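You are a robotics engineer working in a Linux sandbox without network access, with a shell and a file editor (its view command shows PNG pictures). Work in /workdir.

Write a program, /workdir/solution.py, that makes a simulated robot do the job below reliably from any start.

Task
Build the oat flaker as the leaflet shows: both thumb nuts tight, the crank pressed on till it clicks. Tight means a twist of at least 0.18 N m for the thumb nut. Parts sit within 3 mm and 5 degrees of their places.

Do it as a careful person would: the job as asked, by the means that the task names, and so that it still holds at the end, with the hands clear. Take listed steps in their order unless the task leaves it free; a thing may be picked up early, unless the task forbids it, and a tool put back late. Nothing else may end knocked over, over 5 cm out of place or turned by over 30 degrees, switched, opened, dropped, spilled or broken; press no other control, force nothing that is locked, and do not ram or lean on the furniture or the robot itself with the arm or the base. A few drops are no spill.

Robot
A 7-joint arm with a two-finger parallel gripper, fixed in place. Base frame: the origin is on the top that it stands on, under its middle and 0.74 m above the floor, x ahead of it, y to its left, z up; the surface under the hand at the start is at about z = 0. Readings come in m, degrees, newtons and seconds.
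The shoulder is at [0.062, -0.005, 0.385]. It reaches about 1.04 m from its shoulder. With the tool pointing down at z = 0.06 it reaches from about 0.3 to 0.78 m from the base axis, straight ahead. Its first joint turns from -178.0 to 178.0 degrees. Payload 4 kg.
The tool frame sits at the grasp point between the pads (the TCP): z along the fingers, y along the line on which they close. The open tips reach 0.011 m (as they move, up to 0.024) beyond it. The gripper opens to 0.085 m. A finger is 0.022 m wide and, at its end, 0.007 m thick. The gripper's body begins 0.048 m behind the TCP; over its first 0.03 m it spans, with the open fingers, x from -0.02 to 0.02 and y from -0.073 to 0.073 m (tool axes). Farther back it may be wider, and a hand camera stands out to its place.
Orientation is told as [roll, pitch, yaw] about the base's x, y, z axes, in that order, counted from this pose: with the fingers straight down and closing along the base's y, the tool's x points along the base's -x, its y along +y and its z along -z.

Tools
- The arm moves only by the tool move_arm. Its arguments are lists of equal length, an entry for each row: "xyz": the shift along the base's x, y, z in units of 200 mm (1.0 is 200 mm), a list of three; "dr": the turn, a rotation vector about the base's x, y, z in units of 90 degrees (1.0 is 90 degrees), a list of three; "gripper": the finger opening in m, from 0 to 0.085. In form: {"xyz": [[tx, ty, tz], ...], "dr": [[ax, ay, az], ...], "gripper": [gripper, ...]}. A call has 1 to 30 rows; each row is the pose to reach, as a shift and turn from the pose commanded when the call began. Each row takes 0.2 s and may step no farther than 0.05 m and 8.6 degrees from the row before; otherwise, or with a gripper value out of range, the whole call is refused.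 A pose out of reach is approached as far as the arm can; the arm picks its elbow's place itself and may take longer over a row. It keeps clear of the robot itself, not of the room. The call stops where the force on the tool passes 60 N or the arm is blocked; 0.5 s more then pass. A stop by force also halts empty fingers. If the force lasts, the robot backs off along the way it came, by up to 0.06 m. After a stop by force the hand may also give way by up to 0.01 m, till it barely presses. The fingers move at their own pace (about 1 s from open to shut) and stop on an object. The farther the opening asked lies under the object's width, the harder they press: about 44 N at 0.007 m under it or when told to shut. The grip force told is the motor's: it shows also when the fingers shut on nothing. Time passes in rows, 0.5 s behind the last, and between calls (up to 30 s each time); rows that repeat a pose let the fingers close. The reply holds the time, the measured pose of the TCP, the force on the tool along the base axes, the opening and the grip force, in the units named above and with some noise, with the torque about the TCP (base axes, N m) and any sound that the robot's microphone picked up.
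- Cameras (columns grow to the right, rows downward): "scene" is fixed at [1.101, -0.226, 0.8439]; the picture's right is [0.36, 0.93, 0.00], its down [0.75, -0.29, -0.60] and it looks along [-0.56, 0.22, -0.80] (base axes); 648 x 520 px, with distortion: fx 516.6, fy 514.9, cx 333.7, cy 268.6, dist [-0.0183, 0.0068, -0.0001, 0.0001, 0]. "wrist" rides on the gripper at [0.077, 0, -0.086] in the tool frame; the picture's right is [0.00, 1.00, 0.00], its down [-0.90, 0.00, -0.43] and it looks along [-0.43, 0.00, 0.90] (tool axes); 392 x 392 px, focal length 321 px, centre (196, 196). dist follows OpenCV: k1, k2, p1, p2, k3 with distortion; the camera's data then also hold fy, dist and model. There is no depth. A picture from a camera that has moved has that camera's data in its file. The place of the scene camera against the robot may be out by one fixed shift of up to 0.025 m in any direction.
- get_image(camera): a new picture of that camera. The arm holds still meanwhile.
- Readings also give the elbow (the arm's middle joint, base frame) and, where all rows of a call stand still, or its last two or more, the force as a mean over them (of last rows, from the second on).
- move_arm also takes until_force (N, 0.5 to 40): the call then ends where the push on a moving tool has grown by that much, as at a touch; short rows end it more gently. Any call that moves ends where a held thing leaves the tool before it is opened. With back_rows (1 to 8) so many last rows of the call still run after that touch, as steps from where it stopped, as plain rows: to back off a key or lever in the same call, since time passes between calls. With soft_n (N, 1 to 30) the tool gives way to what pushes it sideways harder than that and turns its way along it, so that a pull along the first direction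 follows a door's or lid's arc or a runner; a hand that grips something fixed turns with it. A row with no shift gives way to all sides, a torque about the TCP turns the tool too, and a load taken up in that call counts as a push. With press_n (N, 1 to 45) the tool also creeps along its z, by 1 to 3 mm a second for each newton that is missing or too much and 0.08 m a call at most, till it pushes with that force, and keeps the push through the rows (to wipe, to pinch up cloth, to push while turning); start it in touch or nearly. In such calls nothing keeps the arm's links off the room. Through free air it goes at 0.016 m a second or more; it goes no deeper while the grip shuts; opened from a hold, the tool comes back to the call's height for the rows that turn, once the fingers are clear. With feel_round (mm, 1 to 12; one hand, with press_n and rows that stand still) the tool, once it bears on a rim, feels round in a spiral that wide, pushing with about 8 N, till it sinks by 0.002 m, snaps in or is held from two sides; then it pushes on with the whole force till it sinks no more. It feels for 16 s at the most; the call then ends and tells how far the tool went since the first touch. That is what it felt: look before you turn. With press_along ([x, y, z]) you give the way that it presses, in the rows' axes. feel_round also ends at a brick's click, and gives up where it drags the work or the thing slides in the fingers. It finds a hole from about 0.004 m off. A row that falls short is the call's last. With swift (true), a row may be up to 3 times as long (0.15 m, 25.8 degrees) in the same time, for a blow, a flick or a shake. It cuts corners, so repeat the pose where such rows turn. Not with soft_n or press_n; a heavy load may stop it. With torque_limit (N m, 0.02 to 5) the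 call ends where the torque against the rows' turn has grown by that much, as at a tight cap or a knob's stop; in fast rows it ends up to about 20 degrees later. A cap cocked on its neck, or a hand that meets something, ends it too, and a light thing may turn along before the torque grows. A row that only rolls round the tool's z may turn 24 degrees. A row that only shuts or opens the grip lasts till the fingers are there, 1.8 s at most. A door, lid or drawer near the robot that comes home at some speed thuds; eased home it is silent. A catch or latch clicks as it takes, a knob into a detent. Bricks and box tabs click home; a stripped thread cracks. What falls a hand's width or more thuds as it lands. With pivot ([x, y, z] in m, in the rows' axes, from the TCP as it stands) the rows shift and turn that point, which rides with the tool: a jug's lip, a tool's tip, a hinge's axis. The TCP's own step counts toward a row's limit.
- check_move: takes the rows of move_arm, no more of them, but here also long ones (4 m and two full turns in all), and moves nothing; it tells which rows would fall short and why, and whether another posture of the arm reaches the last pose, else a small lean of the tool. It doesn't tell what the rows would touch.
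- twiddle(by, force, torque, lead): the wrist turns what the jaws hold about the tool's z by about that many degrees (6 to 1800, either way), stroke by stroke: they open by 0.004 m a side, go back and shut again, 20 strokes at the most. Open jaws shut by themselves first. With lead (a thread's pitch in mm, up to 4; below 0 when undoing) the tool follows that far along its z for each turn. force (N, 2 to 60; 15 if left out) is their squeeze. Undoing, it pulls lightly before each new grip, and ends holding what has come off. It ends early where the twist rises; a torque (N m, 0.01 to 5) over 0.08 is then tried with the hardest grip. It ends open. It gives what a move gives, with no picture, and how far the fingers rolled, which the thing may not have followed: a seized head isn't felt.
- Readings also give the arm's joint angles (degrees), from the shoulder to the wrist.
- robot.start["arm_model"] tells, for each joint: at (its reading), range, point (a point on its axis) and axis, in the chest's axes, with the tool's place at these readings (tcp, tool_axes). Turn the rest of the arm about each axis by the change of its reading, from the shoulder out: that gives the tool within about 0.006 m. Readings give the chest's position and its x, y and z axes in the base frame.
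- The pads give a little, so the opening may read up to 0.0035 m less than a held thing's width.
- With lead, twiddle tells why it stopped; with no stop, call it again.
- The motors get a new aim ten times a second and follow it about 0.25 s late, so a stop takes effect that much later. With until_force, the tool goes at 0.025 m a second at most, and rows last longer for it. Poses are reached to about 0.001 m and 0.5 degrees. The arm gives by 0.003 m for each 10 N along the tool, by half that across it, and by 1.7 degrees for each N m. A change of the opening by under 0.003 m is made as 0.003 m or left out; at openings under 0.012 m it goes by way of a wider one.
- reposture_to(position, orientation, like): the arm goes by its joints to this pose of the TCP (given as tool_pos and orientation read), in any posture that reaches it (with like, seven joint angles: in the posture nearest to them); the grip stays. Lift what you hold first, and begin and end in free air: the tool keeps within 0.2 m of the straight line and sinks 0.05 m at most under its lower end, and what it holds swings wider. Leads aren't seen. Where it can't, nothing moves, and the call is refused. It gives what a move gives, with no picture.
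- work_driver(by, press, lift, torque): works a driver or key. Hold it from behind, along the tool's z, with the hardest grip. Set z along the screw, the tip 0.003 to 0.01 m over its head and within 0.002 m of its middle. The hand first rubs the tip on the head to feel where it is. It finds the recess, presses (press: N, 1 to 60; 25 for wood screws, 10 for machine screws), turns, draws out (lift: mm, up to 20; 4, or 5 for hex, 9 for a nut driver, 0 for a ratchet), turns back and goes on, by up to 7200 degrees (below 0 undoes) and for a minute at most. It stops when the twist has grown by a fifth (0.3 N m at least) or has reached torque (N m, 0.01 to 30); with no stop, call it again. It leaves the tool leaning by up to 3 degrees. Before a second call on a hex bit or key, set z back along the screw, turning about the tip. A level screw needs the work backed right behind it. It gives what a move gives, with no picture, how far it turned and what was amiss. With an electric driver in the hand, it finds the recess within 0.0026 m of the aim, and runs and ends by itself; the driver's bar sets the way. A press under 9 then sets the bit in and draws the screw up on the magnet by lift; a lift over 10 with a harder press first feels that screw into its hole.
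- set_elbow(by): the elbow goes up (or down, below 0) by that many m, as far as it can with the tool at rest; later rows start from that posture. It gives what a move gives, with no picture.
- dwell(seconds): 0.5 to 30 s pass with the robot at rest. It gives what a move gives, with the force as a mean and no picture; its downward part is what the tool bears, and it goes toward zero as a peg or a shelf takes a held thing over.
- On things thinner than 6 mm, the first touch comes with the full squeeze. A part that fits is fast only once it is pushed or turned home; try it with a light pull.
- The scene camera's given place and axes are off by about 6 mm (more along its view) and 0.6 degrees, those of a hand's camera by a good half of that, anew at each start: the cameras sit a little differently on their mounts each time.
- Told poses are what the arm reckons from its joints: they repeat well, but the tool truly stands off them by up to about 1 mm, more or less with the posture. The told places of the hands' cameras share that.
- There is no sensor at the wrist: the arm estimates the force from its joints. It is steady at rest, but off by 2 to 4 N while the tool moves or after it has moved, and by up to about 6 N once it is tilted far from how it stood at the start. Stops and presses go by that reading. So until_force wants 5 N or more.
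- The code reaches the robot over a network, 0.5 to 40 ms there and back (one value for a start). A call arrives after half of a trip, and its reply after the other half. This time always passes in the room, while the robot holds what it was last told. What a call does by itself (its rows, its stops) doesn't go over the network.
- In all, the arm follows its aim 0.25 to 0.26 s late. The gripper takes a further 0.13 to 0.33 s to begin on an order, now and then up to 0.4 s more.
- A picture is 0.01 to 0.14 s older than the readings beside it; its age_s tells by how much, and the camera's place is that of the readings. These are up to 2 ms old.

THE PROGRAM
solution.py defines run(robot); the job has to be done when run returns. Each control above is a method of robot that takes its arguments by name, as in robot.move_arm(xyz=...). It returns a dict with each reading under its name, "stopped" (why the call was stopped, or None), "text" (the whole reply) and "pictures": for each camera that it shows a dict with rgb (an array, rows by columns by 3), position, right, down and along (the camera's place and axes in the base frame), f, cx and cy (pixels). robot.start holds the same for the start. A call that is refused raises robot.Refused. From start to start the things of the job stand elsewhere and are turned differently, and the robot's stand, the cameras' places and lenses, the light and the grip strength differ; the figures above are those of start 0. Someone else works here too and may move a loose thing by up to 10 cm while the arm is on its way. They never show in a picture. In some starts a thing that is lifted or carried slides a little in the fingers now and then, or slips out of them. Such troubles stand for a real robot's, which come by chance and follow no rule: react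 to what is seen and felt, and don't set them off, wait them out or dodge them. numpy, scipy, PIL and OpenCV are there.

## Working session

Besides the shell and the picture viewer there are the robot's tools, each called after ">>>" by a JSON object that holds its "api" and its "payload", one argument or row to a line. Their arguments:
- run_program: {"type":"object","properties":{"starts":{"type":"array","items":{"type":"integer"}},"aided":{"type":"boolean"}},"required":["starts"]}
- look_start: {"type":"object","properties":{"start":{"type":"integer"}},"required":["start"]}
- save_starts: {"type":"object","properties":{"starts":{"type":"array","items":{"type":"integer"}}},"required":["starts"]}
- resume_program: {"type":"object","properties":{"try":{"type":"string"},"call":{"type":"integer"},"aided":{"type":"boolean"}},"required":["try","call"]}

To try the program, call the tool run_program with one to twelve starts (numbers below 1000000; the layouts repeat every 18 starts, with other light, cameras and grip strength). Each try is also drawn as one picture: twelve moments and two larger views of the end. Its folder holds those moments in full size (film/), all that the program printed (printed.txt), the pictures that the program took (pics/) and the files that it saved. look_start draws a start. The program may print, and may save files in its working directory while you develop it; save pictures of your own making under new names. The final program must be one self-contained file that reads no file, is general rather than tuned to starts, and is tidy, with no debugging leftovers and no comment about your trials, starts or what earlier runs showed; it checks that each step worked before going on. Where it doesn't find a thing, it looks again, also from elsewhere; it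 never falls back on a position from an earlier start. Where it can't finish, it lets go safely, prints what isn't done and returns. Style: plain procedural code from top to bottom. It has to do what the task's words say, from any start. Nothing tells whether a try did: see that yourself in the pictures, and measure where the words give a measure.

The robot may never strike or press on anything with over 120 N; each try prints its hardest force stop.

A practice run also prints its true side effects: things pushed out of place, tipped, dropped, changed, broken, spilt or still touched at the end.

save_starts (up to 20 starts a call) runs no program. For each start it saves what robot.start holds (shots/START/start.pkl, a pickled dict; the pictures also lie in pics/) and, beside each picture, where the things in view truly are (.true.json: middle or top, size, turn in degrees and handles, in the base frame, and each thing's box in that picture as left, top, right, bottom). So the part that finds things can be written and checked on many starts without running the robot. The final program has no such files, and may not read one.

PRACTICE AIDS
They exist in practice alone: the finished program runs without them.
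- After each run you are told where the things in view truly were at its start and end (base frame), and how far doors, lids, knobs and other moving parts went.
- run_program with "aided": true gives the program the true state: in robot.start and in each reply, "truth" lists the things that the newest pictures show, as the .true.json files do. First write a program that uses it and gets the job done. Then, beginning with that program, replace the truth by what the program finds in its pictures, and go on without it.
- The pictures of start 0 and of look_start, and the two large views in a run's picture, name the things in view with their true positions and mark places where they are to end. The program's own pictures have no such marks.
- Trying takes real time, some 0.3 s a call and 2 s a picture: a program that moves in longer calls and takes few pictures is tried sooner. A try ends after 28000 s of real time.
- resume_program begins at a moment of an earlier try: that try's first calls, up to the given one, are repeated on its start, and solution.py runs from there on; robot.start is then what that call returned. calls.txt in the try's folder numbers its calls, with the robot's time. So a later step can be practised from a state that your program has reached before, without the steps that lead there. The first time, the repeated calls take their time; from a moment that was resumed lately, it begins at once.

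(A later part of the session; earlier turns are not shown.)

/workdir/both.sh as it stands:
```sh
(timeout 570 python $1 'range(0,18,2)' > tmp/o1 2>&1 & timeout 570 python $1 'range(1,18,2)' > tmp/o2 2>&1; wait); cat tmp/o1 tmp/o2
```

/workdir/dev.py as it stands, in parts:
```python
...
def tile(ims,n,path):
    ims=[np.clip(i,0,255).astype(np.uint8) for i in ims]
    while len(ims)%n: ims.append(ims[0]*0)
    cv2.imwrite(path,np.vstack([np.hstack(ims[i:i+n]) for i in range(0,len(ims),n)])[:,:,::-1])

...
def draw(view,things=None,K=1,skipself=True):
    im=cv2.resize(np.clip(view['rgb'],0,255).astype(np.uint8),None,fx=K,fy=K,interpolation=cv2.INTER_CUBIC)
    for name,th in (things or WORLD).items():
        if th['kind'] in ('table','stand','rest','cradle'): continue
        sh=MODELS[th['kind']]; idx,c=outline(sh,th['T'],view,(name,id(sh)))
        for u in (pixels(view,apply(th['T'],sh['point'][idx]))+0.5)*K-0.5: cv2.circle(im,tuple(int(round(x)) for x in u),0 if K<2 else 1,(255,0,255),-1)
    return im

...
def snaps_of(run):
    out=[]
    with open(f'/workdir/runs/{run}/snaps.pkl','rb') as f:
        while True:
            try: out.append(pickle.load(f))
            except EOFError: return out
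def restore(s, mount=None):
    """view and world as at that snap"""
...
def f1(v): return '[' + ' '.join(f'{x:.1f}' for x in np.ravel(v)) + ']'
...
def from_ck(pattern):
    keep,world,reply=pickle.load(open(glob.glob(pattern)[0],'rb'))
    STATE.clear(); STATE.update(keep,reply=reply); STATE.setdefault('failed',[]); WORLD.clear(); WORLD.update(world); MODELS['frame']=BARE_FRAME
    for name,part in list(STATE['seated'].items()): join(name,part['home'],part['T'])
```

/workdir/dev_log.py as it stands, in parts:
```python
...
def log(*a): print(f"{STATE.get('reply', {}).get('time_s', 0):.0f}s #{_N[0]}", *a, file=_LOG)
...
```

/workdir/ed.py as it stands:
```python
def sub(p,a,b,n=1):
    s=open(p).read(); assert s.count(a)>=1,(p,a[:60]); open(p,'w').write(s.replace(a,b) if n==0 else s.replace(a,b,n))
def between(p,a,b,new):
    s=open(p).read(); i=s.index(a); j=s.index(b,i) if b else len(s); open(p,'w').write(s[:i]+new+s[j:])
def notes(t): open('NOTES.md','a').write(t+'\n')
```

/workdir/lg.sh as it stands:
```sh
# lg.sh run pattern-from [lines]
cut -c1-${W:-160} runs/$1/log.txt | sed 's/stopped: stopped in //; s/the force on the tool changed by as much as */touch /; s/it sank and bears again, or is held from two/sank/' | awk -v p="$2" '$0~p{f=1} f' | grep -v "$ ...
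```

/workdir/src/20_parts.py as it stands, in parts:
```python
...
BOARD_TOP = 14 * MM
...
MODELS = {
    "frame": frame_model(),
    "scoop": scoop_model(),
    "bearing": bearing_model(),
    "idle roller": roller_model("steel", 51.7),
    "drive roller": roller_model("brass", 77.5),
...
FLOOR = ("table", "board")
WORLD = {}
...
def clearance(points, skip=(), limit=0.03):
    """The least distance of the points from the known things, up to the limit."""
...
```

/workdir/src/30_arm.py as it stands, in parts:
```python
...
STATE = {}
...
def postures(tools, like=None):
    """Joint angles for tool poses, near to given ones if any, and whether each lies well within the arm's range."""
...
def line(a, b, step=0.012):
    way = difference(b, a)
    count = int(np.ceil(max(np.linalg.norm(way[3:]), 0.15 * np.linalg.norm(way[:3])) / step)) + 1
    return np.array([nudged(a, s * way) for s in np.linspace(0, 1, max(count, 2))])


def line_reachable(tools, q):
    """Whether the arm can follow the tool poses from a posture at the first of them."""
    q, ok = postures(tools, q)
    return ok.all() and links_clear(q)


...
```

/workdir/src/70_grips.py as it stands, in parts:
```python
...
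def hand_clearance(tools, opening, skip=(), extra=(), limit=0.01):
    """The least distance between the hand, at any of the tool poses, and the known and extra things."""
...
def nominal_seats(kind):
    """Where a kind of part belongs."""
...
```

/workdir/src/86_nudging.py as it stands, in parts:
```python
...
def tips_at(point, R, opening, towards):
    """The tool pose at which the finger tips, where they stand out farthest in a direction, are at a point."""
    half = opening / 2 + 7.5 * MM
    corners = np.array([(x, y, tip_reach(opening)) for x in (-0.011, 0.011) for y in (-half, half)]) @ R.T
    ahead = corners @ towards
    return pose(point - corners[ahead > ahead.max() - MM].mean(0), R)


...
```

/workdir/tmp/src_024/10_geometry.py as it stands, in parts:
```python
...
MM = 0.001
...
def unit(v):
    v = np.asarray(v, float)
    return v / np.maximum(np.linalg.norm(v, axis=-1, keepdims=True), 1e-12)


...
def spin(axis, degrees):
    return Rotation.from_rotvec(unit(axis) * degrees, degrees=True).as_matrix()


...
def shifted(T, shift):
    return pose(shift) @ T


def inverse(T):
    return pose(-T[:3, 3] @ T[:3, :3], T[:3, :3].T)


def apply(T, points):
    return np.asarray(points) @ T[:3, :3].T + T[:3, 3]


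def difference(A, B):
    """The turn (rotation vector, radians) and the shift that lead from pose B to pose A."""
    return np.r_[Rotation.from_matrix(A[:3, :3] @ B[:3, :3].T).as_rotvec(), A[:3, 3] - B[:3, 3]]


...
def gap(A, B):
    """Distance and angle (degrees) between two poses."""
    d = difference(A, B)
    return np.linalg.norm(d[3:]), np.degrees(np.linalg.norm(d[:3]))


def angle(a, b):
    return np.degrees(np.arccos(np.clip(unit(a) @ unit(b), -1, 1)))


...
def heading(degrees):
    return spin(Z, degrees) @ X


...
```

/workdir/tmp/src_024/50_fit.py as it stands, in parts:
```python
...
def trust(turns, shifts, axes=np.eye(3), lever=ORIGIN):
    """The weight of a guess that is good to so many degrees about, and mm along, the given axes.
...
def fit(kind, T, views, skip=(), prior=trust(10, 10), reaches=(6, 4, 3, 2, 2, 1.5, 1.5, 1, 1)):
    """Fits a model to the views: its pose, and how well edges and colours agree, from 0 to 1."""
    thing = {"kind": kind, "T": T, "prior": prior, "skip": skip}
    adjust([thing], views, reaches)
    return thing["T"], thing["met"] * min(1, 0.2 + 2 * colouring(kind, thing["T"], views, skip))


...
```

```bash
cd /workdir && W=190 V="get_image\|let_go\|feel left [01]" bash lg.sh 025_start10 "INSTALL keeper 1" 50;  W=190 V="get_image\|let_go\|feel left [01]\|REFUSED" bash lg.sh 025_start16 "INSTALL nut 2" 90 | tail -42
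```

```text
464s #242 INSTALL keeper 1
470s #246    recognise keeper 1 q=0.99 ('[683.2 -190.8 19.9]', 'up [0.0 -0.0 10.0]')
470s #246   locate keeper 1 True turn[-1.5 1.1 -179.9] shift[-0.2 -0.6 -0.3] ERR[0.2 0.2 -0.1] tilt 0/0
470s #246   plan keeper 1 cost 6.9 x1 w16 G[0.0 0.0 32.7] dir[0.0 0.0 -10.0] tilts 0,0 open 30 7s
490s #254    grip q=0.74 turn[-0.0 -0.0 0.0] shift[-1.8 0.2 -0.0] ERR[0.6 -0.1 0.3] tilt 0/0
490s #254   take keeper 1 True w 0.016 F 34.2
493s #257    grip q=0.74 turn[0.0 0.0 0.0] shift[-0.1 0.1 -0.0] ERR[1.1 -0.2 0.0] tilt 0/1
493s #257    frame True turn[-0.0 0.0 -0.1] shift[-0.9 -1.4 0.0] ERR[1.6 1.3 -0.3] tilt 0/0
496s #260    grip q=0.73 turn[0.0 0.0 0.1] shift[-0.0 0.1 -0.0] ERR[0.7 -0.2 0.0] tilt 0/1
496s #260    frame True turn[-0.0 -0.0 0.1] shift[1.1 1.0 -0.0] ERR[0.6 0.2 -0.3] tilt 0/0
498s #263    move_arm row 4: touch F [-0.8, -1.4, 0.9] w 0.016 {}
499s #263    feel left 29.1 F [-0.8 -1.4 0.9]
499s #264    move_arm row 3: the held thing left the tool; the commanded  F [1.0, -1.1, -0.4] w 0.0 {'the tool went since the first touch': [-0.0042, 0.0006, -0.0038]}
499s #264      moved (tool axes) [-2.5 -3.4 3.7]
503s #265    move_arm row 5: touch F [0.1, -0.9, 0.7] w 0.0 {}
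505s #265   bring_to_seat False
506s #266   put_aside None
511s #270    frame True turn[-0.0 0.0 -0.4] shift[-0.1 -0.0 0.0] ERR[0.5 0.2 -0.5] tilt 0/0
511s #270   locate_frame None
521s #276    recognise keeper 1 q=0.23 ('[412.0 -109.6 20.0]', 'up [-0.0 -0.0 10.0]')
521s #276    recognise keeper 1 q=0.00 
521s #276    recognise keeper 1 q=0.00 
521s #276    recognise keeper 1 q=0.22 ('[391.2 -96.1 20.0]', 'up [-0.0 0.0 10.0]')
521s #276    recognise keeper 1 q=0.00 
521s #276    recognise keeper 1 q=0.24 ('[538.5 -11.6 64.8]', 'up [0.3 -9.8 -1.8]')
547s #290    recognise keeper 1 q=0.14 ('[415.4 -110.0 20.0]', 'up [0.0 -0.0 10.0]')
547s #290    recognise keeper 1 q=0.00 
547s #290    recognise keeper 1 q=0.18 ('[408.2 -109.5 20.0]', 'up [0.0 0.0 10.0]')
547s #290    recognise keeper 1 q=0.00 
547s #290    recognise keeper 1 q=0.00 
547s #290    recognise keeper 1 q=0.31 ('[576.8 -45.1 22.4]', 'up [-9.9 -0.5 0.9]')
579s #305    recognise keeper 1 q=0.16 ('[408.0 -114.6 20.0]', 'up [-0.0 0.0 10.0]')
579s #305    recognise keeper 1 q=0.15 ('[390.2 -112.5 20.0]', 'up [-0.0 0.0 10.0]')
579s #305    recognise keeper 1 q=0.41 ('[931.8 -467.7 48.0]', 'up [0.0 -10.0 0.0]')
579s #305    recognise keeper 1 q=0.33 ('[870.2 -551.3 48.0]', 'up [-0.0 -10.0 0.0]')
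579s #305    recognise keeper 1 q=0.27 ('[1058.6 -347.6 48.0]', 'up [0.0 -10.0 -0.0]')
579s #305    recognise keeper 1 q=0.25 ('[1104.7 -278.1 5.9]', 'up [-0.0 0.0 10.0]')
604s #319    recognise keeper 1 q=0.50 ('[1044.7 -321.1 5.6]', 'up [0.0 -0.0 10.0]')
604s #319    recognise keeper 1 q=0.00 
604s #319    recognise keeper 1 q=0.21 ('[422.3 -87.8 62.0]', 'up [-0.0 -10.0 0.0]')
604s #319    recognise keeper 1 q=0.47 ('[1055.9 -370.6 5.9]', 'up [0.0 -0.0 10.0]')
604s #319    recognise keeper 1 q=0.49 ('[1044.8 -321.1 5.6]', 'up [-0.0 0.0 10.0]')
604s #319    recognise keeper 1 q=0.00 
616s #323    recognise keeper 1 q=0.00 
641s #338    recognise keeper 1 q=0.28 ('[1022.1 -248.5 6.0]', 'up [0.0 0.0 10.0]')
641s #338    recognise keeper 1 q=0.37 ('[1005.5 -401.7 48.0]', 'up [0.0 -10.0 0.0]')
641s #338    recognise keeper 1 q=0.39 ('[1024.7 -305.9 5.9]', 'up [-0.0 0.0 10.0]')
641s #338    recognise keeper 1 q=0.33 ('[935.7 -445.0 48.0]', 'up [0.0 -10.0 -0.0]')
641s #338    recognise keeper 1 q=0.17 ('[407.6 -111.2 20.0]', 'up [0.0 0.0 10.0]')
641s #338    recognise keeper 1 q=0.00 
1072s #497    grip q=0.82 turn[0.0 -0.0 -0.0] shift[-0.2 0.0 -0.0] ERR[0.5 -0.2 -0.1] tilt 1/1
1072s #497   take nut 2 True w 0.0252 F 28.0
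1075s #500    grip q=0.87 turn[-0.0 -0.0 -0.0] shift[0.1 0.0 -0.0] ERR[1.0 -0.1 -0.4] tilt 2/1
1075s #500    frame True turn[0.0 -0.0 -0.2] shift[0.9 0.0 0.0] ERR[1.6 -0.6 0.0] tilt 2/1
1078s #503    grip q=0.82 turn[0.0 -0.0 -0.0] shift[-0.1 0.0 -0.0] ERR[0.6 -0.3 0.1] tilt 2/1
1078s #503    frame True turn[0.0 -0.0 -0.0] shift[-0.3 -0.1 -0.0] ERR[1.4 -0.4 0.0] tilt 2/1
1080s #506    move_arm row 4: touch F [-0.4, -1.8, 1.1] w 0.0252 {}
1081s #506    feel left 4.1 F [-0.4 -1.8 1.1]
1081s #507    move_arm stopped: None F [-1.2, -8.0, 8.8] w 0.0252 {'the tool went since the first touch': [-0.0029, 0.0089, -0.0056]}
1081s #507      moved (tool axes) [5.7 -7.7 5.3]
1093s #508   bring_to_seat True
1093s #509    twiddle {'by': 360, 'force': 15, 'torque': 0.24, 'lead': 1.25} None {'fingers rolled': 360.0, 'strokes': 3} w 0.0384 tq [-0.11, -0.16, -0.2]
1117s #512    twiddle {'by': 720, 'force': 15, 'torque': 0.24, 'lead': 1.25} None {'fingers rolled': 720.0, 'strokes': 5} w 0.0384 tq [0.19, -0.14, -0.06]
1179s #515    twiddle {'by': 720, 'force': 15, 'torque': 0.24, 'lead': 1.25} None {'fingers rolled': 720.0, 'strokes': 5} w 0.0384 tq [0.13, -0.2, -0.2]
1240s #518    twiddle {'by': 720, 'force': 15, 'torque': 0.24, 'lead': 1.25} the twist at the wrist rose to the torque asked for {'fingers rolled': 342.0, 'strokes': 4} w 0.0384 tq [0.21, -0
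1284s #521    twiddle {'by': 40, 'force': 15, 'torque': 0.34, 'lead': 1.25} None {'fingers rolled': 40.0, 'strokes': 1} w 0.0384 tq [0.07, 0.01, -0.17]
1290s #522    twiddle {'by': 40, 'force': 15, 'torque': 0.26, 'lead': 1.25} the grip shut on nothing {'fingers rolled': 21.0, 'strokes': 1} w 0.0 tq [0.02, -0.09, -0.25]
1322s #524    twiddle {'by': 40, 'force': 15, 'torque': 0.21, 'lead': 1.25} the jaws are shut, and hold nothing {'fingers rolled': 0.0, 'strokes': 0} w 0.0 tq [0.01, -0.07, -0.25]
1328s #526   screw_down False
1333s #530    recognise nut 2 q=0.65 ('[424.5 439.0 132.6]', 'up [-1.7 4.1 8.9]')
1333s #530    recognise nut 2 q=0.00 
1333s #530    recognise nut 2 q=0.00 
1333s #530    way round margin 0.21 views 2 turned 1 up [-1.9 4.1 8.9]
1345s #534    recognise nut 2 q=0.36 ('[423.4 439.7 130.1]', 'up [-1.9 2.3 9.5]')
1345s #534    recognise nut 2 q=0.31 ('[346.7 276.7 26.8]', 'up [-10.0 0.0 0.0]')
1345s #534    recognise nut 2 q=0.00 
1357s #540    recognise nut 2 q=0.26 ('[312.6 367.0 20.9]', 'up [0.0 0.0 -10.0]')
1357s #540    recognise nut 2 q=0.25 ('[330.5 532.7 12.8]', 'up [-10.0 -0.0 -0.0]')
1357s #540    recognise nut 2 q=0.25 ('[330.6 532.7 12.8]', 'up [-10.0 -0.0 0.0]')
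1384s #558    recognise nut 2 q=0.62 ('[357.1 494.5 12.8]', 'up [10.0 -0.0 0.0]')
1384s #558    recognise nut 2 q=0.05 ('[371.9 389.9 20.9]', 'up [-0.0 0.0 10.0]')
1392s #563    recognise nut 2 q=0.15 ('[359.1 461.9 56.7]', 'up [5.1 5.9 -6.2]')
1392s #563    recognise nut 2 q=0.00 
1424s #586    recognise nut 2 q=0.28 ('[339.9 541.2 12.8]', 'up [-10.0 0.0 -0.0]')
1448s #603    recognise nut 2 q=0.16 ('[949.0 214.3 12.8]', 'up [-10.0 0.0 -0.0]')
1448s #603    recognise nut 2 q=0.13 ('[941.1 346.8 12.8]', 'up [10.0 0.0 0.0]')
1448s #603    recognise nut 2 q=0.13 ('[955.1 156.0 12.8]', 'up [-10.0 -0.0 0.0]')
1448s #603    recognise nut 2 q=0.30 ('[317.2 474.2 12.8]', 'up [-10.0 0.0 -0.0]')
1448s #603    recognise nut 2 q=0.00 
1448s #603    recognise nut 2 q=0.11 ('[908.9 441.0 12.8]', 'up [-10.0 0.0 -0.0]')
1475s #618   locate nut 2 False  
1475s #618 FAILED nut 2 Stuck('the nut was not found')
```

```bash
cd /workdir && for r in runs/025_start*; do echo == $r; awk '/INSTALL nut 1/{f=1} /INSTALL hopper/{f=0} f' $r/log.txt | grep "first touch\|twiddle\|feel left [2-9]\|frame True.*shift\[-\?[2-9]\|check_seat" | sed "s/stopped: stopped in //; s/the force on the tool changed by as much as */touch /; s/it sank and bears again, or is held from two/sank/; s/'force': 15, //; s/, 'lead': 1.25//; s/the twist at the wrist rose to the torque asked for/ROSE/; s/'the tool went since the first touch'//; s/'fingers rolled'//; s/, 'strokes': [0-9]*//; s/'by': //; s/'torque': //; s/ w 0.038[0-9]//; s/ tq.*//; s/^[0-9]*s //; s/ F \[.*\] w 0.02[0-9]*//; s/turn\[.*seen//; s/ERR.*//; s/  */ /g" | tr '\n' '|' | sed 's/|#[0-9]*/|/g; s/twiddle//g; s/move_arm//g; s/None//g; s/  */ /g; s/check_seat[^|]*|/\n/g'; done
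```

```text
== runs/025_start0
#340 feel left 4.3 F [2.3 -1.3 0.5]| stopped: {: [-0.0015, -0.0005, -0.0049]}| {360, 0.24} {: 360.0} w 0.0378| {720, 0.24} {: 720.0} w 0.0378| {720, 0.24} {: 720.0} w 0.0378| {720, 0.24} ROSE {: 352.0} w 0.0378| {40, 0.34} ROSE {: 1.0} w 0.0378| 
 feel left 2.3 F [1.5 -0.5 3.2]| feel left 3.8 F [1.6 0.7 1.9]| row 3: sank {: [-0.0017, -0.001, -0.0048]}| {360, 0.24} {: 360.0} w 0.0378| {720, 0.24} {: 720.0} w 0.0378| {720, 0.24} {: 720.0} w 0.0378| {720, 0.24} ROSE {: 382.0} w 0.0378| {40, 0.34} {: 40.0} w 0.0374| {40, 0.26} ROSE {: 0.0}| 
== runs/025_start1
#300 row 3: sank {: [-0.0004, -0.0002, -0.0003]}| {360, 0.24} {: 360.0}| {720, 0.24} {: 720.0}| {720, 0.24} {: 720.0}| {720, 0.24} ROSE {: 351.0} w 0.0392| {40, 0.34} ROSE {: 2.0}| 
 feel left 4.0 F [-0.5 -1.8 2.3]| row 3: sank {: [-0.0031, -0.0016, -0.005]}| {360, 0.24} {: 360.0}| {720, 0.24} {: 720.0}| {720, 0.24} {: 720.0}| {720, 0.24} ROSE {: 361.0}| {40, 0.34} ROSE {: 2.0}| 
== runs/025_start10
== runs/025_start11
#319 feel left 3.1 F [0.6 -2.6 -0.5]| row 3: sank {: [-0.0009, -0.0004, -0.0001]}| {360, 0.24} {: 360.0}| {720, 0.24} {: 720.0}| {720, 0.24} {: 720.0}| {720, 0.24} ROSE {: 342.0} w 0.0393| {40, 0.34} ROSE {: 2.0}| 
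 row 3: sank {: [-0.001, -0.0005, 0.0002]}| {360, 0.24} {: 360.0}| {720, 0.24} {: 720.0}| {720, 0.24} {: 720.0}| {720, 0.24} ROSE {: 342.0}| {40, 0.34} ROSE {: 2.0}| 
== runs/025_start13
#375 row 3: sank {: [-0.0011, 0.0, -0.0004]}| {360, 0.24} {: 360.0}| {720, 0.24} {: 720.0}| {720, 0.24} {: 720.0}| {720, 0.24} ROSE {: 370.0}| {40, 0.34} {: 40.0}| {40, 0.26} ROSE {: 0.0}| 
 row 3: sank {: [-0.0009, -0.0009, 0.0001]}| {360, 0.24} {: 360.0}| {720, 0.24} {: 720.0}| {720, 0.24} {: 720.0}| {720, 0.24} ROSE {: 342.0}| {40, 0.34} {: 40.0}| {40, 0.26} ROSE {: 1.0} w 0.0391| 
== runs/025_start16
#398 feel left 5.1 F [-1.4 -1.4 1.1]| row 3: sank {: [-0.0011, -0.0015, -0.0051]}| {360, 0.24} {: 360.0}| {720, 0.24} {: 720.0}| {720, 0.24} {: 720.0}| {720, 0.24} ROSE {: 342.0}| {40, 0.34} ROSE {: 1.0}| 
 feel left 4.1 F [-0.4 -1.8 1.1]| stopped: {: [-0.0029, 0.0089, -0.0056]}| {360, 0.24} {: 360.0}| {720, 0.24} {: 720.0}| {720, 0.24} {: 720.0}| {720, 0.24} ROSE {: 342.0}| {40, 0.34} {: 40.0}| {40, 0.26} the grip shut on nothing {: 21.0} w 0.0| {40, 0.21} the jaws are shut, and hold nothing {: 0.0} w 0.0|== runs/025_start2
#405 stopped: {: [0.0019, 0.0017, -0.0021]}| {360, 0.24} {: 360.0}| {720, 0.24} {: 720.0}| {720, 0.24} {: 720.0}| {720, 0.24} ROSE {: 332.0}| {40, 0.34} {: 40.0}| {40, 0.26} {: 40.0} w 0.0395| {40, 0.21} ROSE {: 1.0}| frame True turn[-0.1 0.0 -1.4] shift[-3.2 0.9 0.2] | 
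 stopped: {: [-0.002, 0.0022, -0.002]}| {360, 0.24} {: 360.0}| {720, 0.24} {: 720.0}| {720, 0.24} {: 720.0}| {720, 0.24} ROSE {: 342.0}| {40, 0.34} {: 40.0}| {40, 0.26} {: 40.0} w 0.0395| {40, 0.21} ROSE {: 0.0}| frame True turn[-0.1 0.0 -1.3] shift[-3.2 0.1 0.2] | 
== runs/025_start3
#330 row 3: sank {: [0.0001, 0.0004, -0.0011]}| {360, 0.24} {: 360.0}| {720, 0.24} {: 720.0}| {720, 0.24} {: 720.0}| {720, 0.24} ROSE {: 342.0}| {40, 0.34} {: 40.0} w 0.038| {40, 0.26} ROSE {: 29.0} w 0.0397| 
 feel left 4.3 F [3.0 -1.9 1.2]| row 3: sank {: [0.0016, -0.0003, -0.0051]}| {360, 0.24} {: 360.0}| {720, 0.24} {: 720.0}| {720, 0.24} {: 720.0}| {720, 0.24} ROSE {: 342.0}| {40, 0.34} {: 40.0}| {40, 0.26} {: 40.0}| {40, 0.21} ROSE {: 11.0} w 0.0397| 
== runs/025_start5
== runs/025_start6
#421 feel left 4.0 F [0.5 -1.4 0.3]| row 3: sank {: [-0.0007, 0.0023, -0.0051]}| {360, 0.24} {: 360.0}| {720, 0.24} {: 720.0}| {720, 0.24} {: 720.0}| {720, 0.24} ROSE {: 361.0}| {40, 0.34} ROSE {: 1.0}| 
 row 3: sank {: [-0.0006, 0.0004, -0.0004]}| {360, 0.24} {: 360.0}| {720, 0.24} {: 720.0}| {720, 0.24} {: 720.0}| {720, 0.24} ROSE {: 342.0}| {40, 0.34} ROSE {: 2.0}| 
== runs/025_start7
#371 stopped: {: [0.0044, 0.002, -0.0017]}| {360, 0.24} {: 360.0}| {720, 0.24} {: 720.0}| {720, 0.24} {: 720.0}| {720, 0.24} ROSE {: 332.0}| {40, 0.34} ROSE {: 1.0}| 
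 row 3: sank {: [0.0028, 0.001, -0.0001]}| {360, 0.24} {: 360.0}| {720, 0.24} {: 720.0}| {720, 0.24} {: 720.0}| {720, 0.24} ROSE {: 342.0}| {40, 0.34} ROSE {: 2.0}| 
== runs/025_start8
#345 feel left 4.1 F [-1.1 0.6 2.4]| stopped: {: [-0.0022, 0.002, -0.005]}| {360, 0.24} {: 360.0}| {720, 0.24} {: 720.0}| {720, 0.24} {: 720.0}| {720, 0.24} ROSE {: 351.0}| {40, 0.34} ROSE {: 2.0}| 
 feel left 3.1 F [-0.6 0.7 1.4]| row 3: sank {: [-0.0021, 0.0019, -0.005]}| {360, 0.24} {: 360.0}| {720, 0.24} {: 720.0}| {720, 0.24} {: 720.0}| {720, 0.24} ROSE {: 361.0}| {40, 0.34} ROSE {: 1.0}| 
```

```bash
cd /workdir && python - <<'E'
exec(open('dev.py').read())
S=snaps_of('025_start16')
for s in S:
    if s['n'] in (503,528,530,532,534):
        v=restore(s); F=WORLD['frame']['T']
        print(s['n'],[f1(1e3*apply(F,h[:3,3]+7*MM*Z)) for h in nominal_seats('nut')], list(s['seated'])[-1], f1(1e3*s['tool'][:3,3]))
        if s['n']>503:
            T,q=fit('frame',F,[v],('frame',),trust(1,3)); print('   fit',q,f1(difference(T,F)*(57,57,57,1e3,1e3,1e3)))
ims=[draw(restore(s),K=2) for s in S if s['n'] in (503,528,530)]
tile(ims,3,'tmp/a.jpg')
E
tail -3 runs/025_start16/printed.txt; ls runs/025_start16 | grep -v "^d0\|^ck"
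```

```text
503 ['[439.3 336.9 133.3]', '[425.8 419.7 130.9]'] nut 1 [426.5 422.7 168.8]
528 ['[439.4 336.5 133.3]', '[425.9 419.4 130.9]'] nut 1 [418.9 439.7 196.3]
   fit 0.43337809209036005 [-0.2 -0.0 -1.8 0.2 1.9 0.5]
530 ['[439.4 336.5 133.3]', '[425.9 419.4 130.9]'] nut 1 [376.8 444.2 170.4]
   fit 0.3737639727581758 [-0.0 0.3 -1.9 -0.4 -1.7 -0.3]
532 ['[439.4 336.5 133.3]', '[425.9 419.4 130.9]'] nut 1 [380.0 454.1 181.9]
   fit 0.39622607614693744 [0.2 -0.2 -1.6 -1.2 4.4 1.8]
534 ['[439.4 336.5 133.3]', '[425.9 419.4 130.9]'] nut 1 [405.1 452.7 197.0]
   fit 0.3884487813123253 [0.1 0.0 -2.0 0.4 0.6 -0.1]
Stopped: dev: Stuck('the nut was not found'). Not fitted: nut 2, hopper, lid, crank
calls.txt
film
film.png
log.txt
pics
printed.txt
snaps.pkl
solution.py
```

View /workdir/tmp/a.jpg

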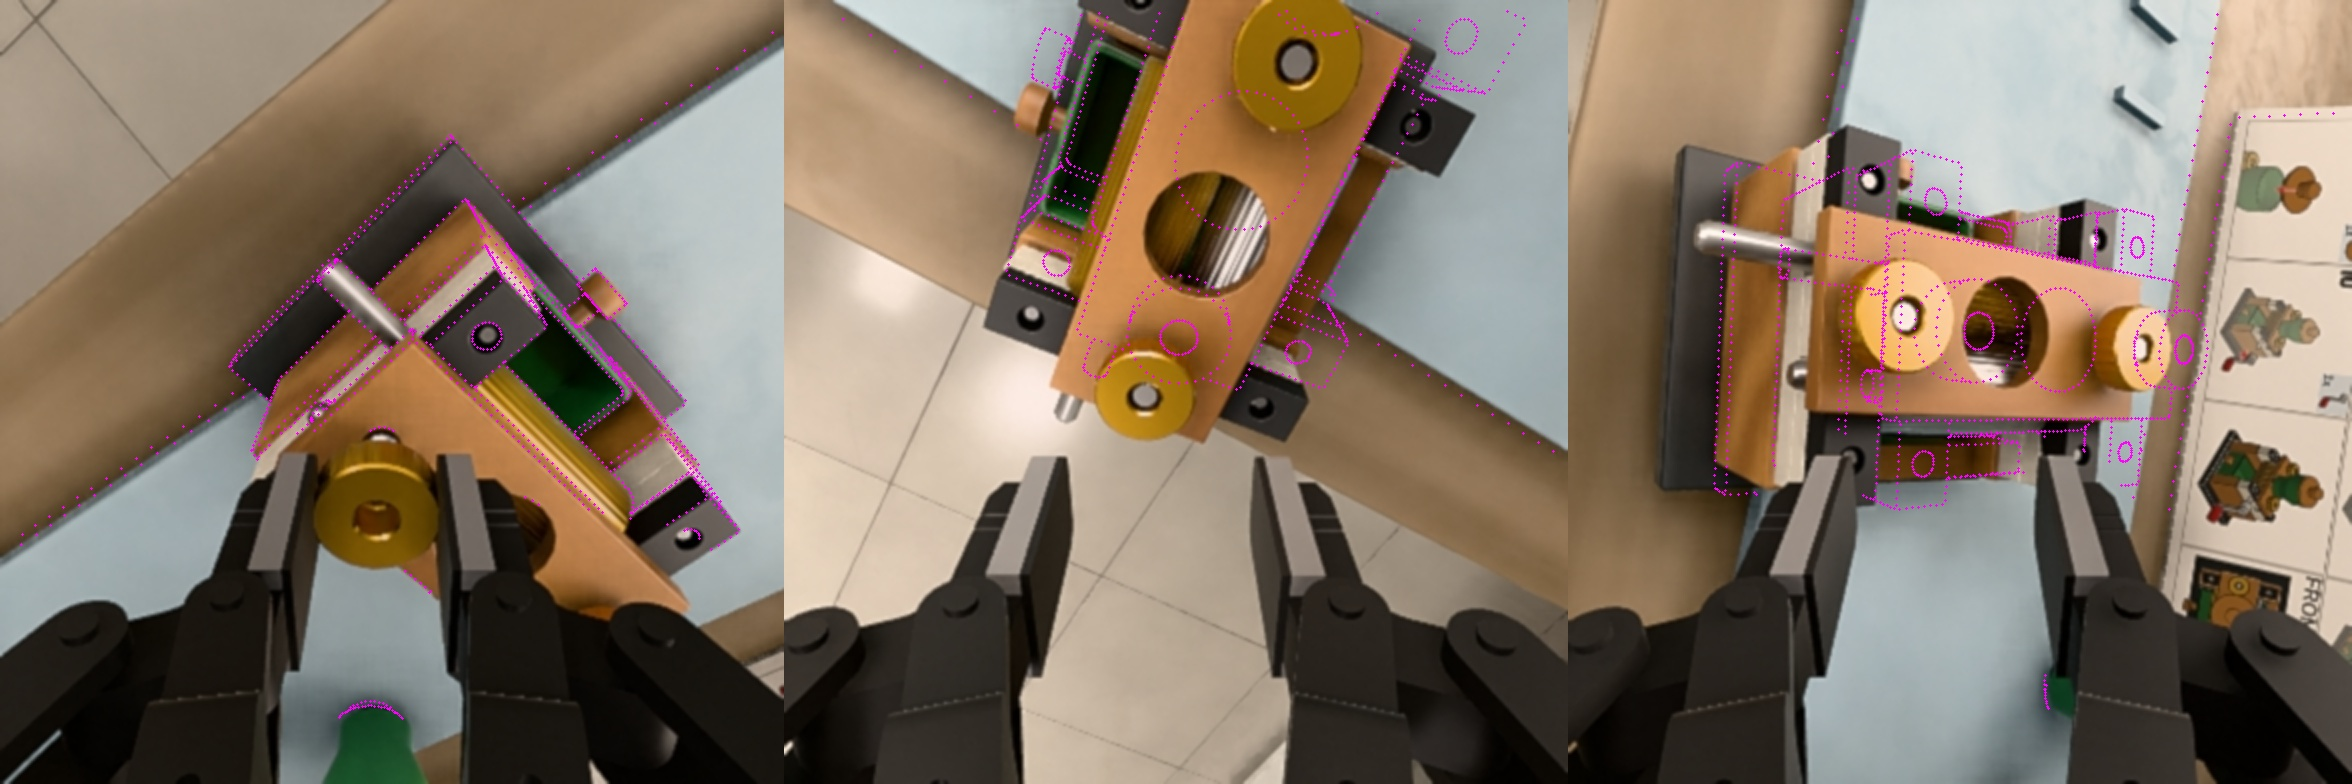

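```bash
cd /workdir && python - <<'E'
from ed import *
notes("025: start 16: frame+board dragged ~20mm during nut 2 (feel_round tipped frame, twiddle off-centre) -> track frame between twiddles, locate_frame after failures, resurvey board when frame moved. start 2: late shove (loaded frame) slid the board -> shove only early. start 10: keeper fell into seat -> check seats when lost over frame")
E
grep -h REFUSED runs/025_start{0,6,16}/log.txt | cut -c1-230 | awk 'NR<=7 || NR%6==0'; python - <<'E'
exec(open('dev.py').read())
from_ck('runs/025_start2/ck_0024*'); STATE['shoved']=0
frame, board = WORLD["frame"]["T"], WORLD["board"]["T"]
across = apply(inverse(board), frame[:3, 3])[1]; print('across',across, 'yaw rel',np.degrees(np.arctan2(*(inverse(board)@frame)[[1,0],0])))
inward, over = -np.sign(across) * board[:3, 1], abs(across) - 0.072
side = min((0.07 * X, -0.07 * X, 0.06 * Y, -0.06 * Y), key=lambda side: frame[:3, :3] @ unit(side) @ inward)
push = -unit(frame[:3, :3] @ side * (1, 1, 0)); skin=apply(frame, MODELS["frame"]["skin"])
for far in (0,.01,.02,.03,.04):
    print(far,{n:round(1e3*clearance(skin+far*push,[m for m in WORLD if m!=n])) for n in WORLD if n not in FLOOR+('frame',) and clearance(skin+far*push,[m for m in WORLD if m!=n])<0.01})
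for r in (4,6,16):
    from_ck(f'runs/{"024" if r==4 else "025"}_start{r}/ck_*_scoop.pkl'); a=apply(inverse(WORLD["board"]["T"]), WORLD["frame"]["T"][:3, 3])[1]; ta=angle(WORLD['frame']['T'][:3,2],Z)
    from_ck(f'runs/{"024" if r==4 else "025"}_start{r}/ck_*_bearing1.pkl'); print(r,a,ta,apply(inverse(WORLD["board"]["T"]), WORLD["frame"]["T"][:3, 3])[1],angle(WORLD['frame']['T'][:3,2],Z),np.degrees(np.arctan2(*(inverse(WORLD["board"]["T"])@WORLD["frame"]["T"])[[1,0],0])))
for r in (0,1,3,5,7,8,10,11,13):
    from_ck(f'runs/025_start{r}/ck_*_scoop.pkl'); print(r,round(apply(inverse(WORLD["board"]["T"]), WORLD["frame"]["T"][:3, 3])[1],3),round(angle(WORLD['frame']['T'][:3,2],Z),1),end='; ')
E
```

```text
270s #124 REFUSED reposture_to it found no way there; nothing moved [14.1 36.1 -2.1 122.6 83.4 1.9 3.8] [-18.4 31.5 -3.9 133.5 91.1 -41.1 -21.6] [515.6 125.2 143.5] [459.3 111.1 221.9]
6s #5 REFUSED reposture_to it found no way there; nothing moved [-34.9 45.1 -0.6 71.1 23.1 99.8 -149.2] [-31.7 -10.5 0.3 131.1 16.1 52.5 -157.1] [330.2 -329.1 314.1] [225.1 -181.6 339.5]
8s #6 REFUSED reposture_to it found no way there; nothing moved [-33.2 17.3 -0.2 101.1 19.7 76.2 -153.5] [-31.7 -10.5 0.3 131.1 16.1 52.5 -157.1] [284.0 -264.7 352.7] [225.1 -181.6 339.5]
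10s #7 REFUSED reposture_to it found no way there; nothing moved [-33.3 3.5 -0.9 116.1 18.0 64.5 -155.6] [-31.7 -10.5 0.3 131.1 16.1 52.5 -157.1] [254.2 -223.6 352.2] [225.1 -181.6 339.5]
11s #8 REFUSED reposture_to it found no way there; nothing moved [-33.4 -3.5 -1.1 123.5 16.9 58.5 -156.1] [-31.7 -10.5 0.3 131.1 16.1 52.5 -157.1] [239.4 -202.6 347.8] [225.1 -181.6 339.5]
4s #3 REFUSED reposture_to it found no way there; nothing moved [62.0 19.7 -7.1 94.5 -3.8 79.6 112.0] [115.8 23.1 0.1 92.2 5.0 78.9 102.7] [166.9 338.0 354.3] [-79.4 347.7 338.2]
4s #3 REFUSED reposture_to it found no way there; nothing moved [62.0 19.7 -7.1 94.5 -3.8 79.6 112.0] [88.9 21.4 -3.5 93.4 0.6 79.2 107.4] [166.9 338.0 354.3] [47.4 363.4 344.9]
7s #6 REFUSED reposture_to it found no way there; nothing moved [82.1 21.9 -13.0 93.2 3.6 79.2 103.8] [98.9 22.5 -6.5 92.7 4.3 79.0 103.3] [47.6 363.2 345.3] [-15.9 361.2 340.7]
1357s #540 REFUSED reposture_to it found no way there; nothing moved [91.2 43.8 -0.8 101.1 57.0 53.9 -54.5] [103.5 11.8 0.1 107.9 8.1 73.4 -86.5] [252.1 471.2 201.7] [32.6 292.7 342.2]
1364s #543 REFUSED reposture_to it found no way there; nothing moved [81.3 22.3 -26.1 105.3 28.7 72.7 -87.7] [92.4 17.0 -13.0 106.6 18.4 73.0 -87.1] [97.8 343.4 311.7] [68.1 315.3 326.0]
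1397s #566 REFUSED reposture_to it found no way there; nothing moved [77.6 20.6 -5.9 101.2 15.8 69.4 -45.9] [83.3 13.8 0.1 106.6 12.5 69.5 -48.7] [177.4 347.8 316.6] [159.0 312.7 335.5]
1400s #570 REFUSED reposture_to it found no way there; nothing moved [78.0 19.4 -15.7 98.9 17.1 72.6 -49.8] [94.7 22.7 -3.1 92.5 14.0 72.9 -42.9] [122.9 365.5 338.1] [74.9 411.9 339.5]
1405s #574 REFUSED reposture_to it found no way there; nothing moved [97.9 30.5 -15.6 81.7 21.0 77.0 -43.2] [111.6 31.4 0.0 78.7 14.4 76.0 -35.8] [-14.7 465.5 336.1] [-50.2 478.1 337.2]
across -0.10252665303176839 yaw rel 117.34300852788705
0 {}
0.01 {}
0.02 {}
0.03 {}
0.04 {}
4 -0.10163566743674846 1.8073802757447313 -0.08134967603683091 1.5251232508120365 104.26166328468982
6 -0.10353126119916917 1.5670881304188928 -0.07202333208081396 1.140339038296378 -91.76631966713163
16 0.09507767534654271 1.766644997580739 0.07627106974010706 1.5019154738742944 100.7735506439422
0 -0.025 0.0; 1 -0.025 0.1; 3 -0.047 0.1; 5 0.011 0.1; 7 -0.08 0.1; 8 -0.001 0.0; 10 -0.025 0.1; 11 -0.081 0.1; 13 -0.054 0.1; 
```

```bash
cd /workdir && python - <<'E'
exec(open('dev.py').read())
for ck in ('runs/025_start2/ck_0024*','runs/025_start2/ck_0238*'):
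    from_ck(ck); STATE['shoved']=0
    frame, board = WORLD["frame"]["T"], WORLD["board"]["T"]
    across = apply(inverse(board), frame[:3, 3])[1]
    inward, over = -np.sign(across) * board[:3, 1], abs(across) - 0.072
    side = min((0.07 * X, -0.07 * X, 0.06 * Y, -0.06 * Y), key=lambda side: frame[:3, :3] @ unit(side) @ inward)
    push = -unit(frame[:3, :3] @ side * (1, 1, 0)); far=min(over / (push @ inward) + 0.008, 0.044)
    contact = np.r_[apply(frame, side)[:2], BOARD_TOP + 3 * MM]; print(side,push,contact,far, apply(frame, side))
    skin=apply(frame, MODELS["frame"]["skin"])
    print('path', clearance(skin + np.linspace(0.3, 1, 4)[:, None, None] * far * push, FLOOR + ("frame",)))
    for lean, opening, facing in itertools.product((18, 12, 25, 6), (0.07, 0.03), (-1, 1)):
        R = spin(np.cross(push, Z), lean) @ np.c_[facing * push, facing * np.cross(-Z, push), -Z]
        touch = tips_at(contact, R, opening, push - 0.5 * Z)
        above, ready, end = [shifted(touch, shift) for shift in (0.06 * Z - 0.012 * push, -0.012 * push, far * push)]
        out=[]
        for tools,skip in (([above, ready, shifted(touch, -4 * MM * push)],()),([touch,end],('frame',))):
            path = np.concatenate([line(a, b, 0.01) for a, b in zip(tools, tools[1:])])
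            q, ok = postures(path[0]); out+=[int(ok[0]), int(line_reachable(path, q[0])), round(1e3*hand_clearance(path, opening, skip),1)]
        print(lean,opening,facing,out,f1(np.degrees(q[0])))
E
```

```text
[-0.07 -0.   -0.  ] [-0.30359938 -0.95279978  0.        ] [0.61526865 0.02288144 0.017     ] 0.042366302911581326 [0.61526865 0.02288144 0.00972802]
path 0.02480663378352383
18 0.07 -1 [1, 1, np.float64(3.3), 1, 1, np.float64(-0.9)] [12.2 66.7 0.0 69.8 19.2 54.3 47.3]
18 0.07 1 [1, 1, np.float64(-5.1), 1, 1, np.float64(-0.9)] [12.2 66.7 0.0 69.8 19.2 54.3 -132.7]
18 0.03 -1 [1, 1, np.float64(3.4), 1, 1, np.float64(1.3)] [12.4 66.0 0.0 69.6 19.0 55.1 47.5]
18 0.03 1 [1, 1, np.float64(0.1), 1, 1, np.float64(1.3)] [12.4 66.0 0.0 69.6 19.0 55.1 -132.5]
12 0.07 -1 [1, 1, np.float64(-0.3), 1, 1, np.float64(0.1)] [9.8 64.1 0.6 74.3 13.7 48.0 53.1]
12 0.07 1 [1, 1, np.float64(-1.0), 1, 1, np.float64(0.1)] [9.8 64.1 0.6 74.3 13.7 48.0 -126.9]
12 0.03 -1 [1, 1, np.float64(0.6), 1, 1, np.float64(1.9)] [9.9 63.4 0.6 74.3 13.5 48.7 53.2]
12 0.03 1 [1, 1, np.float64(-0.7), 1, 1, np.float64(1.9)] [9.9 63.4 0.6 74.3 13.5 48.7 -126.8]
25 0.07 -1 [1, 1, np.float64(3.1), 1, 1, np.float64(-1.6)] [15.1 70.3 0.0 63.7 23.7 62.2 43.0]
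25 0.07 1 [1, 1, np.float64(0.3), 1, 1, np.float64(-1.6)] [15.1 70.3 0.0 63.7 23.7 62.2 -137.0]
25 0.03 -1 [1, 1, np.float64(3.3), 1, 1, np.float64(1.0)] [15.4 69.8 0.0 63.5 23.4 63.0 43.2]
25 0.03 1 [1, 1, np.float64(3.3), 1, 1, np.float64(1.1)] [15.4 69.8 0.0 63.5 23.4 63.0 -136.8]
6 0.07 -1 [1, 1, np.float64(-1.4), 1, 1, np.float64(1.6)] [6.7 62.1 0.4 78.2 7.6 42.4 60.1]
6 0.07 1 [1, 1, np.float64(-1.0), 1, 1, np.float64(1.6)] [6.7 62.1 0.4 78.2 7.6 42.4 -119.9]
6 0.03 -1 [1, 1, np.float64(-1.4), 1, 1, np.float64(2.4)] [6.7 61.3 0.4 78.3 7.5 43.2 60.2]
6 0.03 1 [1, 1, np.float64(-0.9), 1, 1, np.float64(2.4)] [6.7 61.3 0.4 78.3 7.5 43.2 -119.8]
[-0.07 -0.   -0.  ] [-0.30119208 -0.95356349  0.        ] [0.61713283 0.02416457 0.017     ] 0.044 [0.61713283 0.02416457 0.00972898]
path 0.03
18 0.07 -1 [1, 1, np.float64(3.3), 1, 1, np.float64(-0.4)] [12.3 66.9 0.0 69.3 19.2 54.6 47.5]
18 0.07 1 [1, 1, np.float64(-5.1), 1, 1, np.float64(-0.4)] [12.3 66.9 0.0 69.3 19.2 54.6 -132.5]
18 0.03 -1 [1, 1, np.float64(3.4), 1, 1, np.float64(1.9)] [12.5 66.2 0.0 69.1 19.0 55.4 47.7]
18 0.03 1 [1, 1, np.float64(0.1), 1, 1, np.float64(2.1)] [12.5 66.2 0.0 69.1 19.0 55.4 -132.3]
12 0.07 -1 [1, 1, np.float64(-0.3), 1, 1, np.float64(0.2)] [9.9 64.3 0.6 73.8 13.6 48.3 53.3]
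12 0.07 1 [1, 1, np.float64(-1.0), 1, 1, np.float64(0.2)] [9.9 64.3 0.6 73.8 13.6 48.3 -126.8]
12 0.03 -1 [1, 1, np.float64(0.6), 1, 1, np.float64(2.1)] [10.0 63.6 0.6 73.8 13.5 49.0 53.4]
12 0.03 1 [1, 1, np.float64(-0.7), 1, 1, np.float64(2.2)] [10.0 63.6 0.6 73.8 13.5 49.0 -126.7]
25 0.07 -1 [1, 1, np.float64(3.1), 1, 1, np.float64(-1.6)] [15.2 70.5 0.0 63.2 23.6 62.5 43.2]
25 0.07 1 [1, 1, np.float64(0.3), 1, 1, np.float64(-1.6)] [15.2 70.5 0.0 63.2 23.6 62.5 -136.8]
25 0.03 -1 [1, 1, np.float64(3.3), 1, 1, np.float64(1.8)] [15.5 70.0 0.0 62.9 23.3 63.4 43.4]
25 0.03 1 [1, 1, np.float64(3.3), 1, 1, np.float64(1.8)] [15.5 70.0 0.0 62.9 23.3 63.4 -136.6]
6 0.07 -1 [1, 1, np.float64(-1.4), 1, 1, np.float64(1.6)] [6.8 62.2 0.4 77.7 7.5 42.7 60.2]
6 0.07 1 [1, 1, np.float64(-1.1), 1, 1, np.float64(1.6)] [6.8 62.2 0.4 77.7 7.6 42.7 -119.8]
6 0.03 -1 [1, 1, np.float64(-1.4), 1, 1, np.float64(2.4)] [6.8 61.5 0.4 77.8 7.5 43.5 60.3]
6 0.03 1 [1, 1, np.float64(-0.9), 1, 1, np.float64(2.4)] [6.9 61.5 0.4 77.8 7.5 43.5 -119.8]
```

```bash
cd /workdir && cat > t31.py <<'E'
exec(open('dev.py').read())
import sys,re
for i in eval(sys.argv[1]):
    run=f'025_start{i}'
    if not os.path.exists(f'runs/{run}'): continue
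    ns=[int(m) for m in re.findall(r'#(\d+) +frame True',open(f'runs/{run}/log.txt').read())]
    S={s['n']:s for s in snaps_of(run)}; qs=[]; bad=[]; t0=time.time()
    for n in ns:
        if n not in S: continue
        v=restore(S[n]); F=WORLD['frame']['T']
        qs.append(fit('frame',F,[v],('frame',),trust(1,3))[1])
        if len(qs)%3==0:
            T,q=fit('frame',shifted(F,0.012*heading(n*77)),[v],('frame',),trust(1,3))
            if gap(T,F)[0]>4*MM: bad.append(q)
    print(i,len(qs),'good',np.round(np.percentile(qs,[0,5,25,50,100]),2),'bad',np.round(np.sort(bad)[::-1][:5],2),len(bad),f'{(time.time()-t0)/len(qs):.2f}s',flush=True)
E
bash both.sh t31.py
```

```text
0 39 good [0.64 0.68 0.74 0.79 0.9 ] bad [0.67 0.44 0.42 0.4  0.4 ] 12 0.17s
2 45 good [0.65 0.67 0.74 0.77 0.86] bad [0.57 0.44 0.39 0.38 0.37] 9 0.17s
6 47 good [0.51 0.67 0.79 0.83 0.93] bad [0.52 0.47 0.45 0.43 0.42] 14 0.16s
8 40 good [0.7  0.74 0.79 0.81 0.91] bad [0.54 0.45 0.41 0.39 0.36] 12 0.16s
10 19 good [0.71 0.72 0.77 0.8  0.95] bad [0.44 0.42 0.41 0.41 0.38] 6 0.14s
16 34 good [0.72 0.75 0.81 0.84 0.93] bad [0.47 0.47 0.47 0.43 0.38] 7 0.16s
1 39 good [0.61 0.75 0.81 0.84 0.92] bad [0.57 0.52 0.51 0.5  0.48] 12 0.18s
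3 39 good [0.51 0.78 0.82 0.85 0.94] bad [0.62 0.57 0.54 0.49 0.49] 8 0.17s
5 19 good [0.73 0.76 0.78 0.83 0.92] bad [0.59 0.48 0.4  0.27] 4 0.14s
7 42 good [0.76 0.78 0.8  0.83 0.92] bad [0.47 0.44 0.44 0.42 0.42] 9 0.18s
11 39 good [0.69 0.71 0.77 0.83 0.92] bad [0.48 0.46 0.43 0.41 0.37] 11 0.18s
13 40 good [0.77 0.78 0.84 0.86 0.94] bad [0.63 0.52 0.49 0.48 0.44] 10 0.17s
```

```bash
cd /workdir && for r in 2 3 5 6 7 8 10 13 16; do echo == $r; grep -B3 "take.*False\|check_seat.*False\|bring_to_seat False" runs/025_start$r/log.txt | grep -v "^--\|recognise\|travel failed\|let_go\|frame True" | sed 's/stopped: stopped in //; s/the force on the tool changed by as much as */touch /; s/it sank and bears again, or is held from two/sank/; s/; the commanded.*F/ F/' | cut -c1-150 | grep -v "keeper 2" | head -24; done
```

```text
== 2
542s #273    reposture_to stopped: the held thing left the tool F [1.1, 1.9, -0.7] w 0.0 {'heard': 'thud'}
544s #273   bring_to_seat False
635s #312   bring_to_seat True
1492s #577    feel left 0.2 F [0.1 0.3 -0.6]
1495s #580    grip q=0.34 turn[0.0 0.0 0.0] shift[0.0 0.0 0.0] ERR[-1.1 0.0 0.5] tilt 90/90
1497s #581    feel left 0.7 F [0.9 1.0 -0.5]
1500s #583   take crank False w 0.0344 F 0.1
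1563s #613   take crank True w 0.0199 F 28.8
1563s #614    move_arm row 4: the held thing left the tool F [0.5, 0.7, -1.3] w 0.0 {}
1566s #614   bring_to_seat False
1608s #634    feel left 0.6 F [0.6 0.9 0.0]
1610s #637    grip q=0.16 turn[0.0 0.0 0.0] shift[0.0 0.0 0.0] ERR[1.8 0.5 0.6] tilt 90/90
1613s #638    feel left 0.1 F [0.6 0.7 0.1]
1616s #640   take crank False w 0.034 F 0.0
== 3
82s #29   locate scoop True turn[-0.1 -0.0 -0.1] shift[0.7 0.8 -0.0] ERR[-0.5 -0.1 0.6] tilt 0/0
82s #29   plan scoop cost 4.9 x1 w2 G[0.0 -41.6 54.2] dir[0.0 0.0 -10.0] tilts 0,0 open 16 1s
99s #33   take scoop False w 0.0172 F 0.0
== 5
94s #36   take scoop True w 0.0029 F 30.9
99s #38    reposture_to stopped: the held thing left the tool F [0.1, 3.4, -1.8] w 0.0 {}
102s #38   bring_to_seat False
671s #329    feel left 1.0 F [-0.7 0.6 0.1]
708s #347    feel left 0.6 F [-1.5 0.8 -1.2]
711s #350    grip q=0.37 turn[0.0 0.0 0.0] shift[0.0 0.0 0.0] ERR[0.3 1.3 -0.3] tilt 14/180
714s #351    feel left 1.5 F [-2.7 1.9 -1.1]
736s #362    feel left 0.9 F [-1.6 2.0 -0.7]
766s #378    feel left 0.9 F [-1.4 2.9 -1.6]
796s #390    feel left 0.7 F [0.1 0.7 -0.8]
== 6
400s #208    grip q=0.41 turn[-0.0 -0.0 0.0] shift[0.1 0.0 -0.0] ERR[-0.4 1.1 0.2] tilt 23/17
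400s #208   take keeper 1 True w 0.0167 F 30.8
408s #211    grip q=0.38 turn[0.0 0.0 0.0] shift[0.0 0.0 0.0] ERR[-0.7 1.1 0.2] tilt 1/15
408s #211   bring_to_seat False
522s #281   bring_to_seat True
552s #297    feel left 1.0 F [0.4 -1.3 -0.7]
575s #309    feel left 0.5 F [-0.2 -1.7 1.2]
614s #335   bring_to_seat True
== 7
117s #43    feel left 2.2 F [1.9 -0.2 4.2]
117s #44    grip q=0.21 turn[0.0 0.0 0.0] shift[0.0 0.0 0.0] ERR[-12.5 3.9 6.3] tilt 0/41
117s #44   bring_to_seat False
508s #254    feel left 0.3 F [2.1 1.0 1.4]
538s #271    reposture_to stopped: the held thing left the tool F [1.3, 0.0, 0.6] w 0.0 {}
542s #271   bring_to_seat False
1308s #493   plan lid cost 4.4 x1 w22 G[0.0 -8.4 40.9] dir[0.0 2.6 -9.7] tilts 15,15 open 36 0s
1318s #499    feel left 0.8 F [0.5 3.8 0.8]
1319s #501    move_arm row 5: the held thing left the tool F [1.2, 1.6, -1.6] w 0.0 {}
1324s #503   take lid False w 0.036 F 0.0
== 8
431s #226    reposture_to stopped: the held thing left the tool F [-0.2, 0.8, 0.5] w 0.0 {}
434s #226   bring_to_seat False
888s #368   plan nut 2 cost 7.4 x2 w25 G[0.0 -5.0 27.6] dir[0.0 2.6 -9.7] tilts 15,15 open 39 0s
898s #374    feel left 0.6 F [-0.2 -0.3 0.3]
899s #376    move_arm row 6: the held thing left the tool F [-0.1, 0.6, 0.0] w 0.0 {}
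904s #378   take nut 2 False w 0.04 F 0.1
== 10
249s #113   take bearing 1 True w 0.016 F 33.7
249s #114    reposture_to stopped: the held thing left the tool F [1.0, -0.1, -0.6] w 0.0 {}
251s #114   bring_to_seat False
499s #264      moved (tool axes) [-2.5 -3.4 3.7]
503s #265    move_arm row 5: touch F [0.1, -0.9, 0.7] w 0.0 {}
505s #265    feel left 19.7 F [0.1 -0.9 0.7]
505s #265   bring_to_seat False
== 13
455s #239    feel left 0.5 F [-0.3 1.0 0.9]
1382s #542   take crank True w 0.0201 F 33.9
1382s #543    reposture_to stopped: the held thing left the tool F [-1.9, 1.7, 0.7] w 0.0 {}
1388s #543   bring_to_seat False
1441s #566    feel left 1.2 F [0.7 1.6 1.7]
1444s #569    grip q=0.15 turn[0.0 0.0 0.0] shift[0.0 0.0 0.0] ERR[-0.7 -0.6 -0.4] tilt 90/90
1447s #570    feel left 1.3 F [1.3 0.9 1.5]
1450s #572   take crank False w 0.0338 F 0.1
== 16
300s #155   bring_to_seat True
309s #162   check_seat bearing 2 False turn[-0.2 2.8 0.3] shift[3.6 1.5 -1.8]  ERR[0.9 1.4 -0.2] tilt 2/2
562s #309    feel left 0.1 F [-1.3 -1.6 0.9]
```

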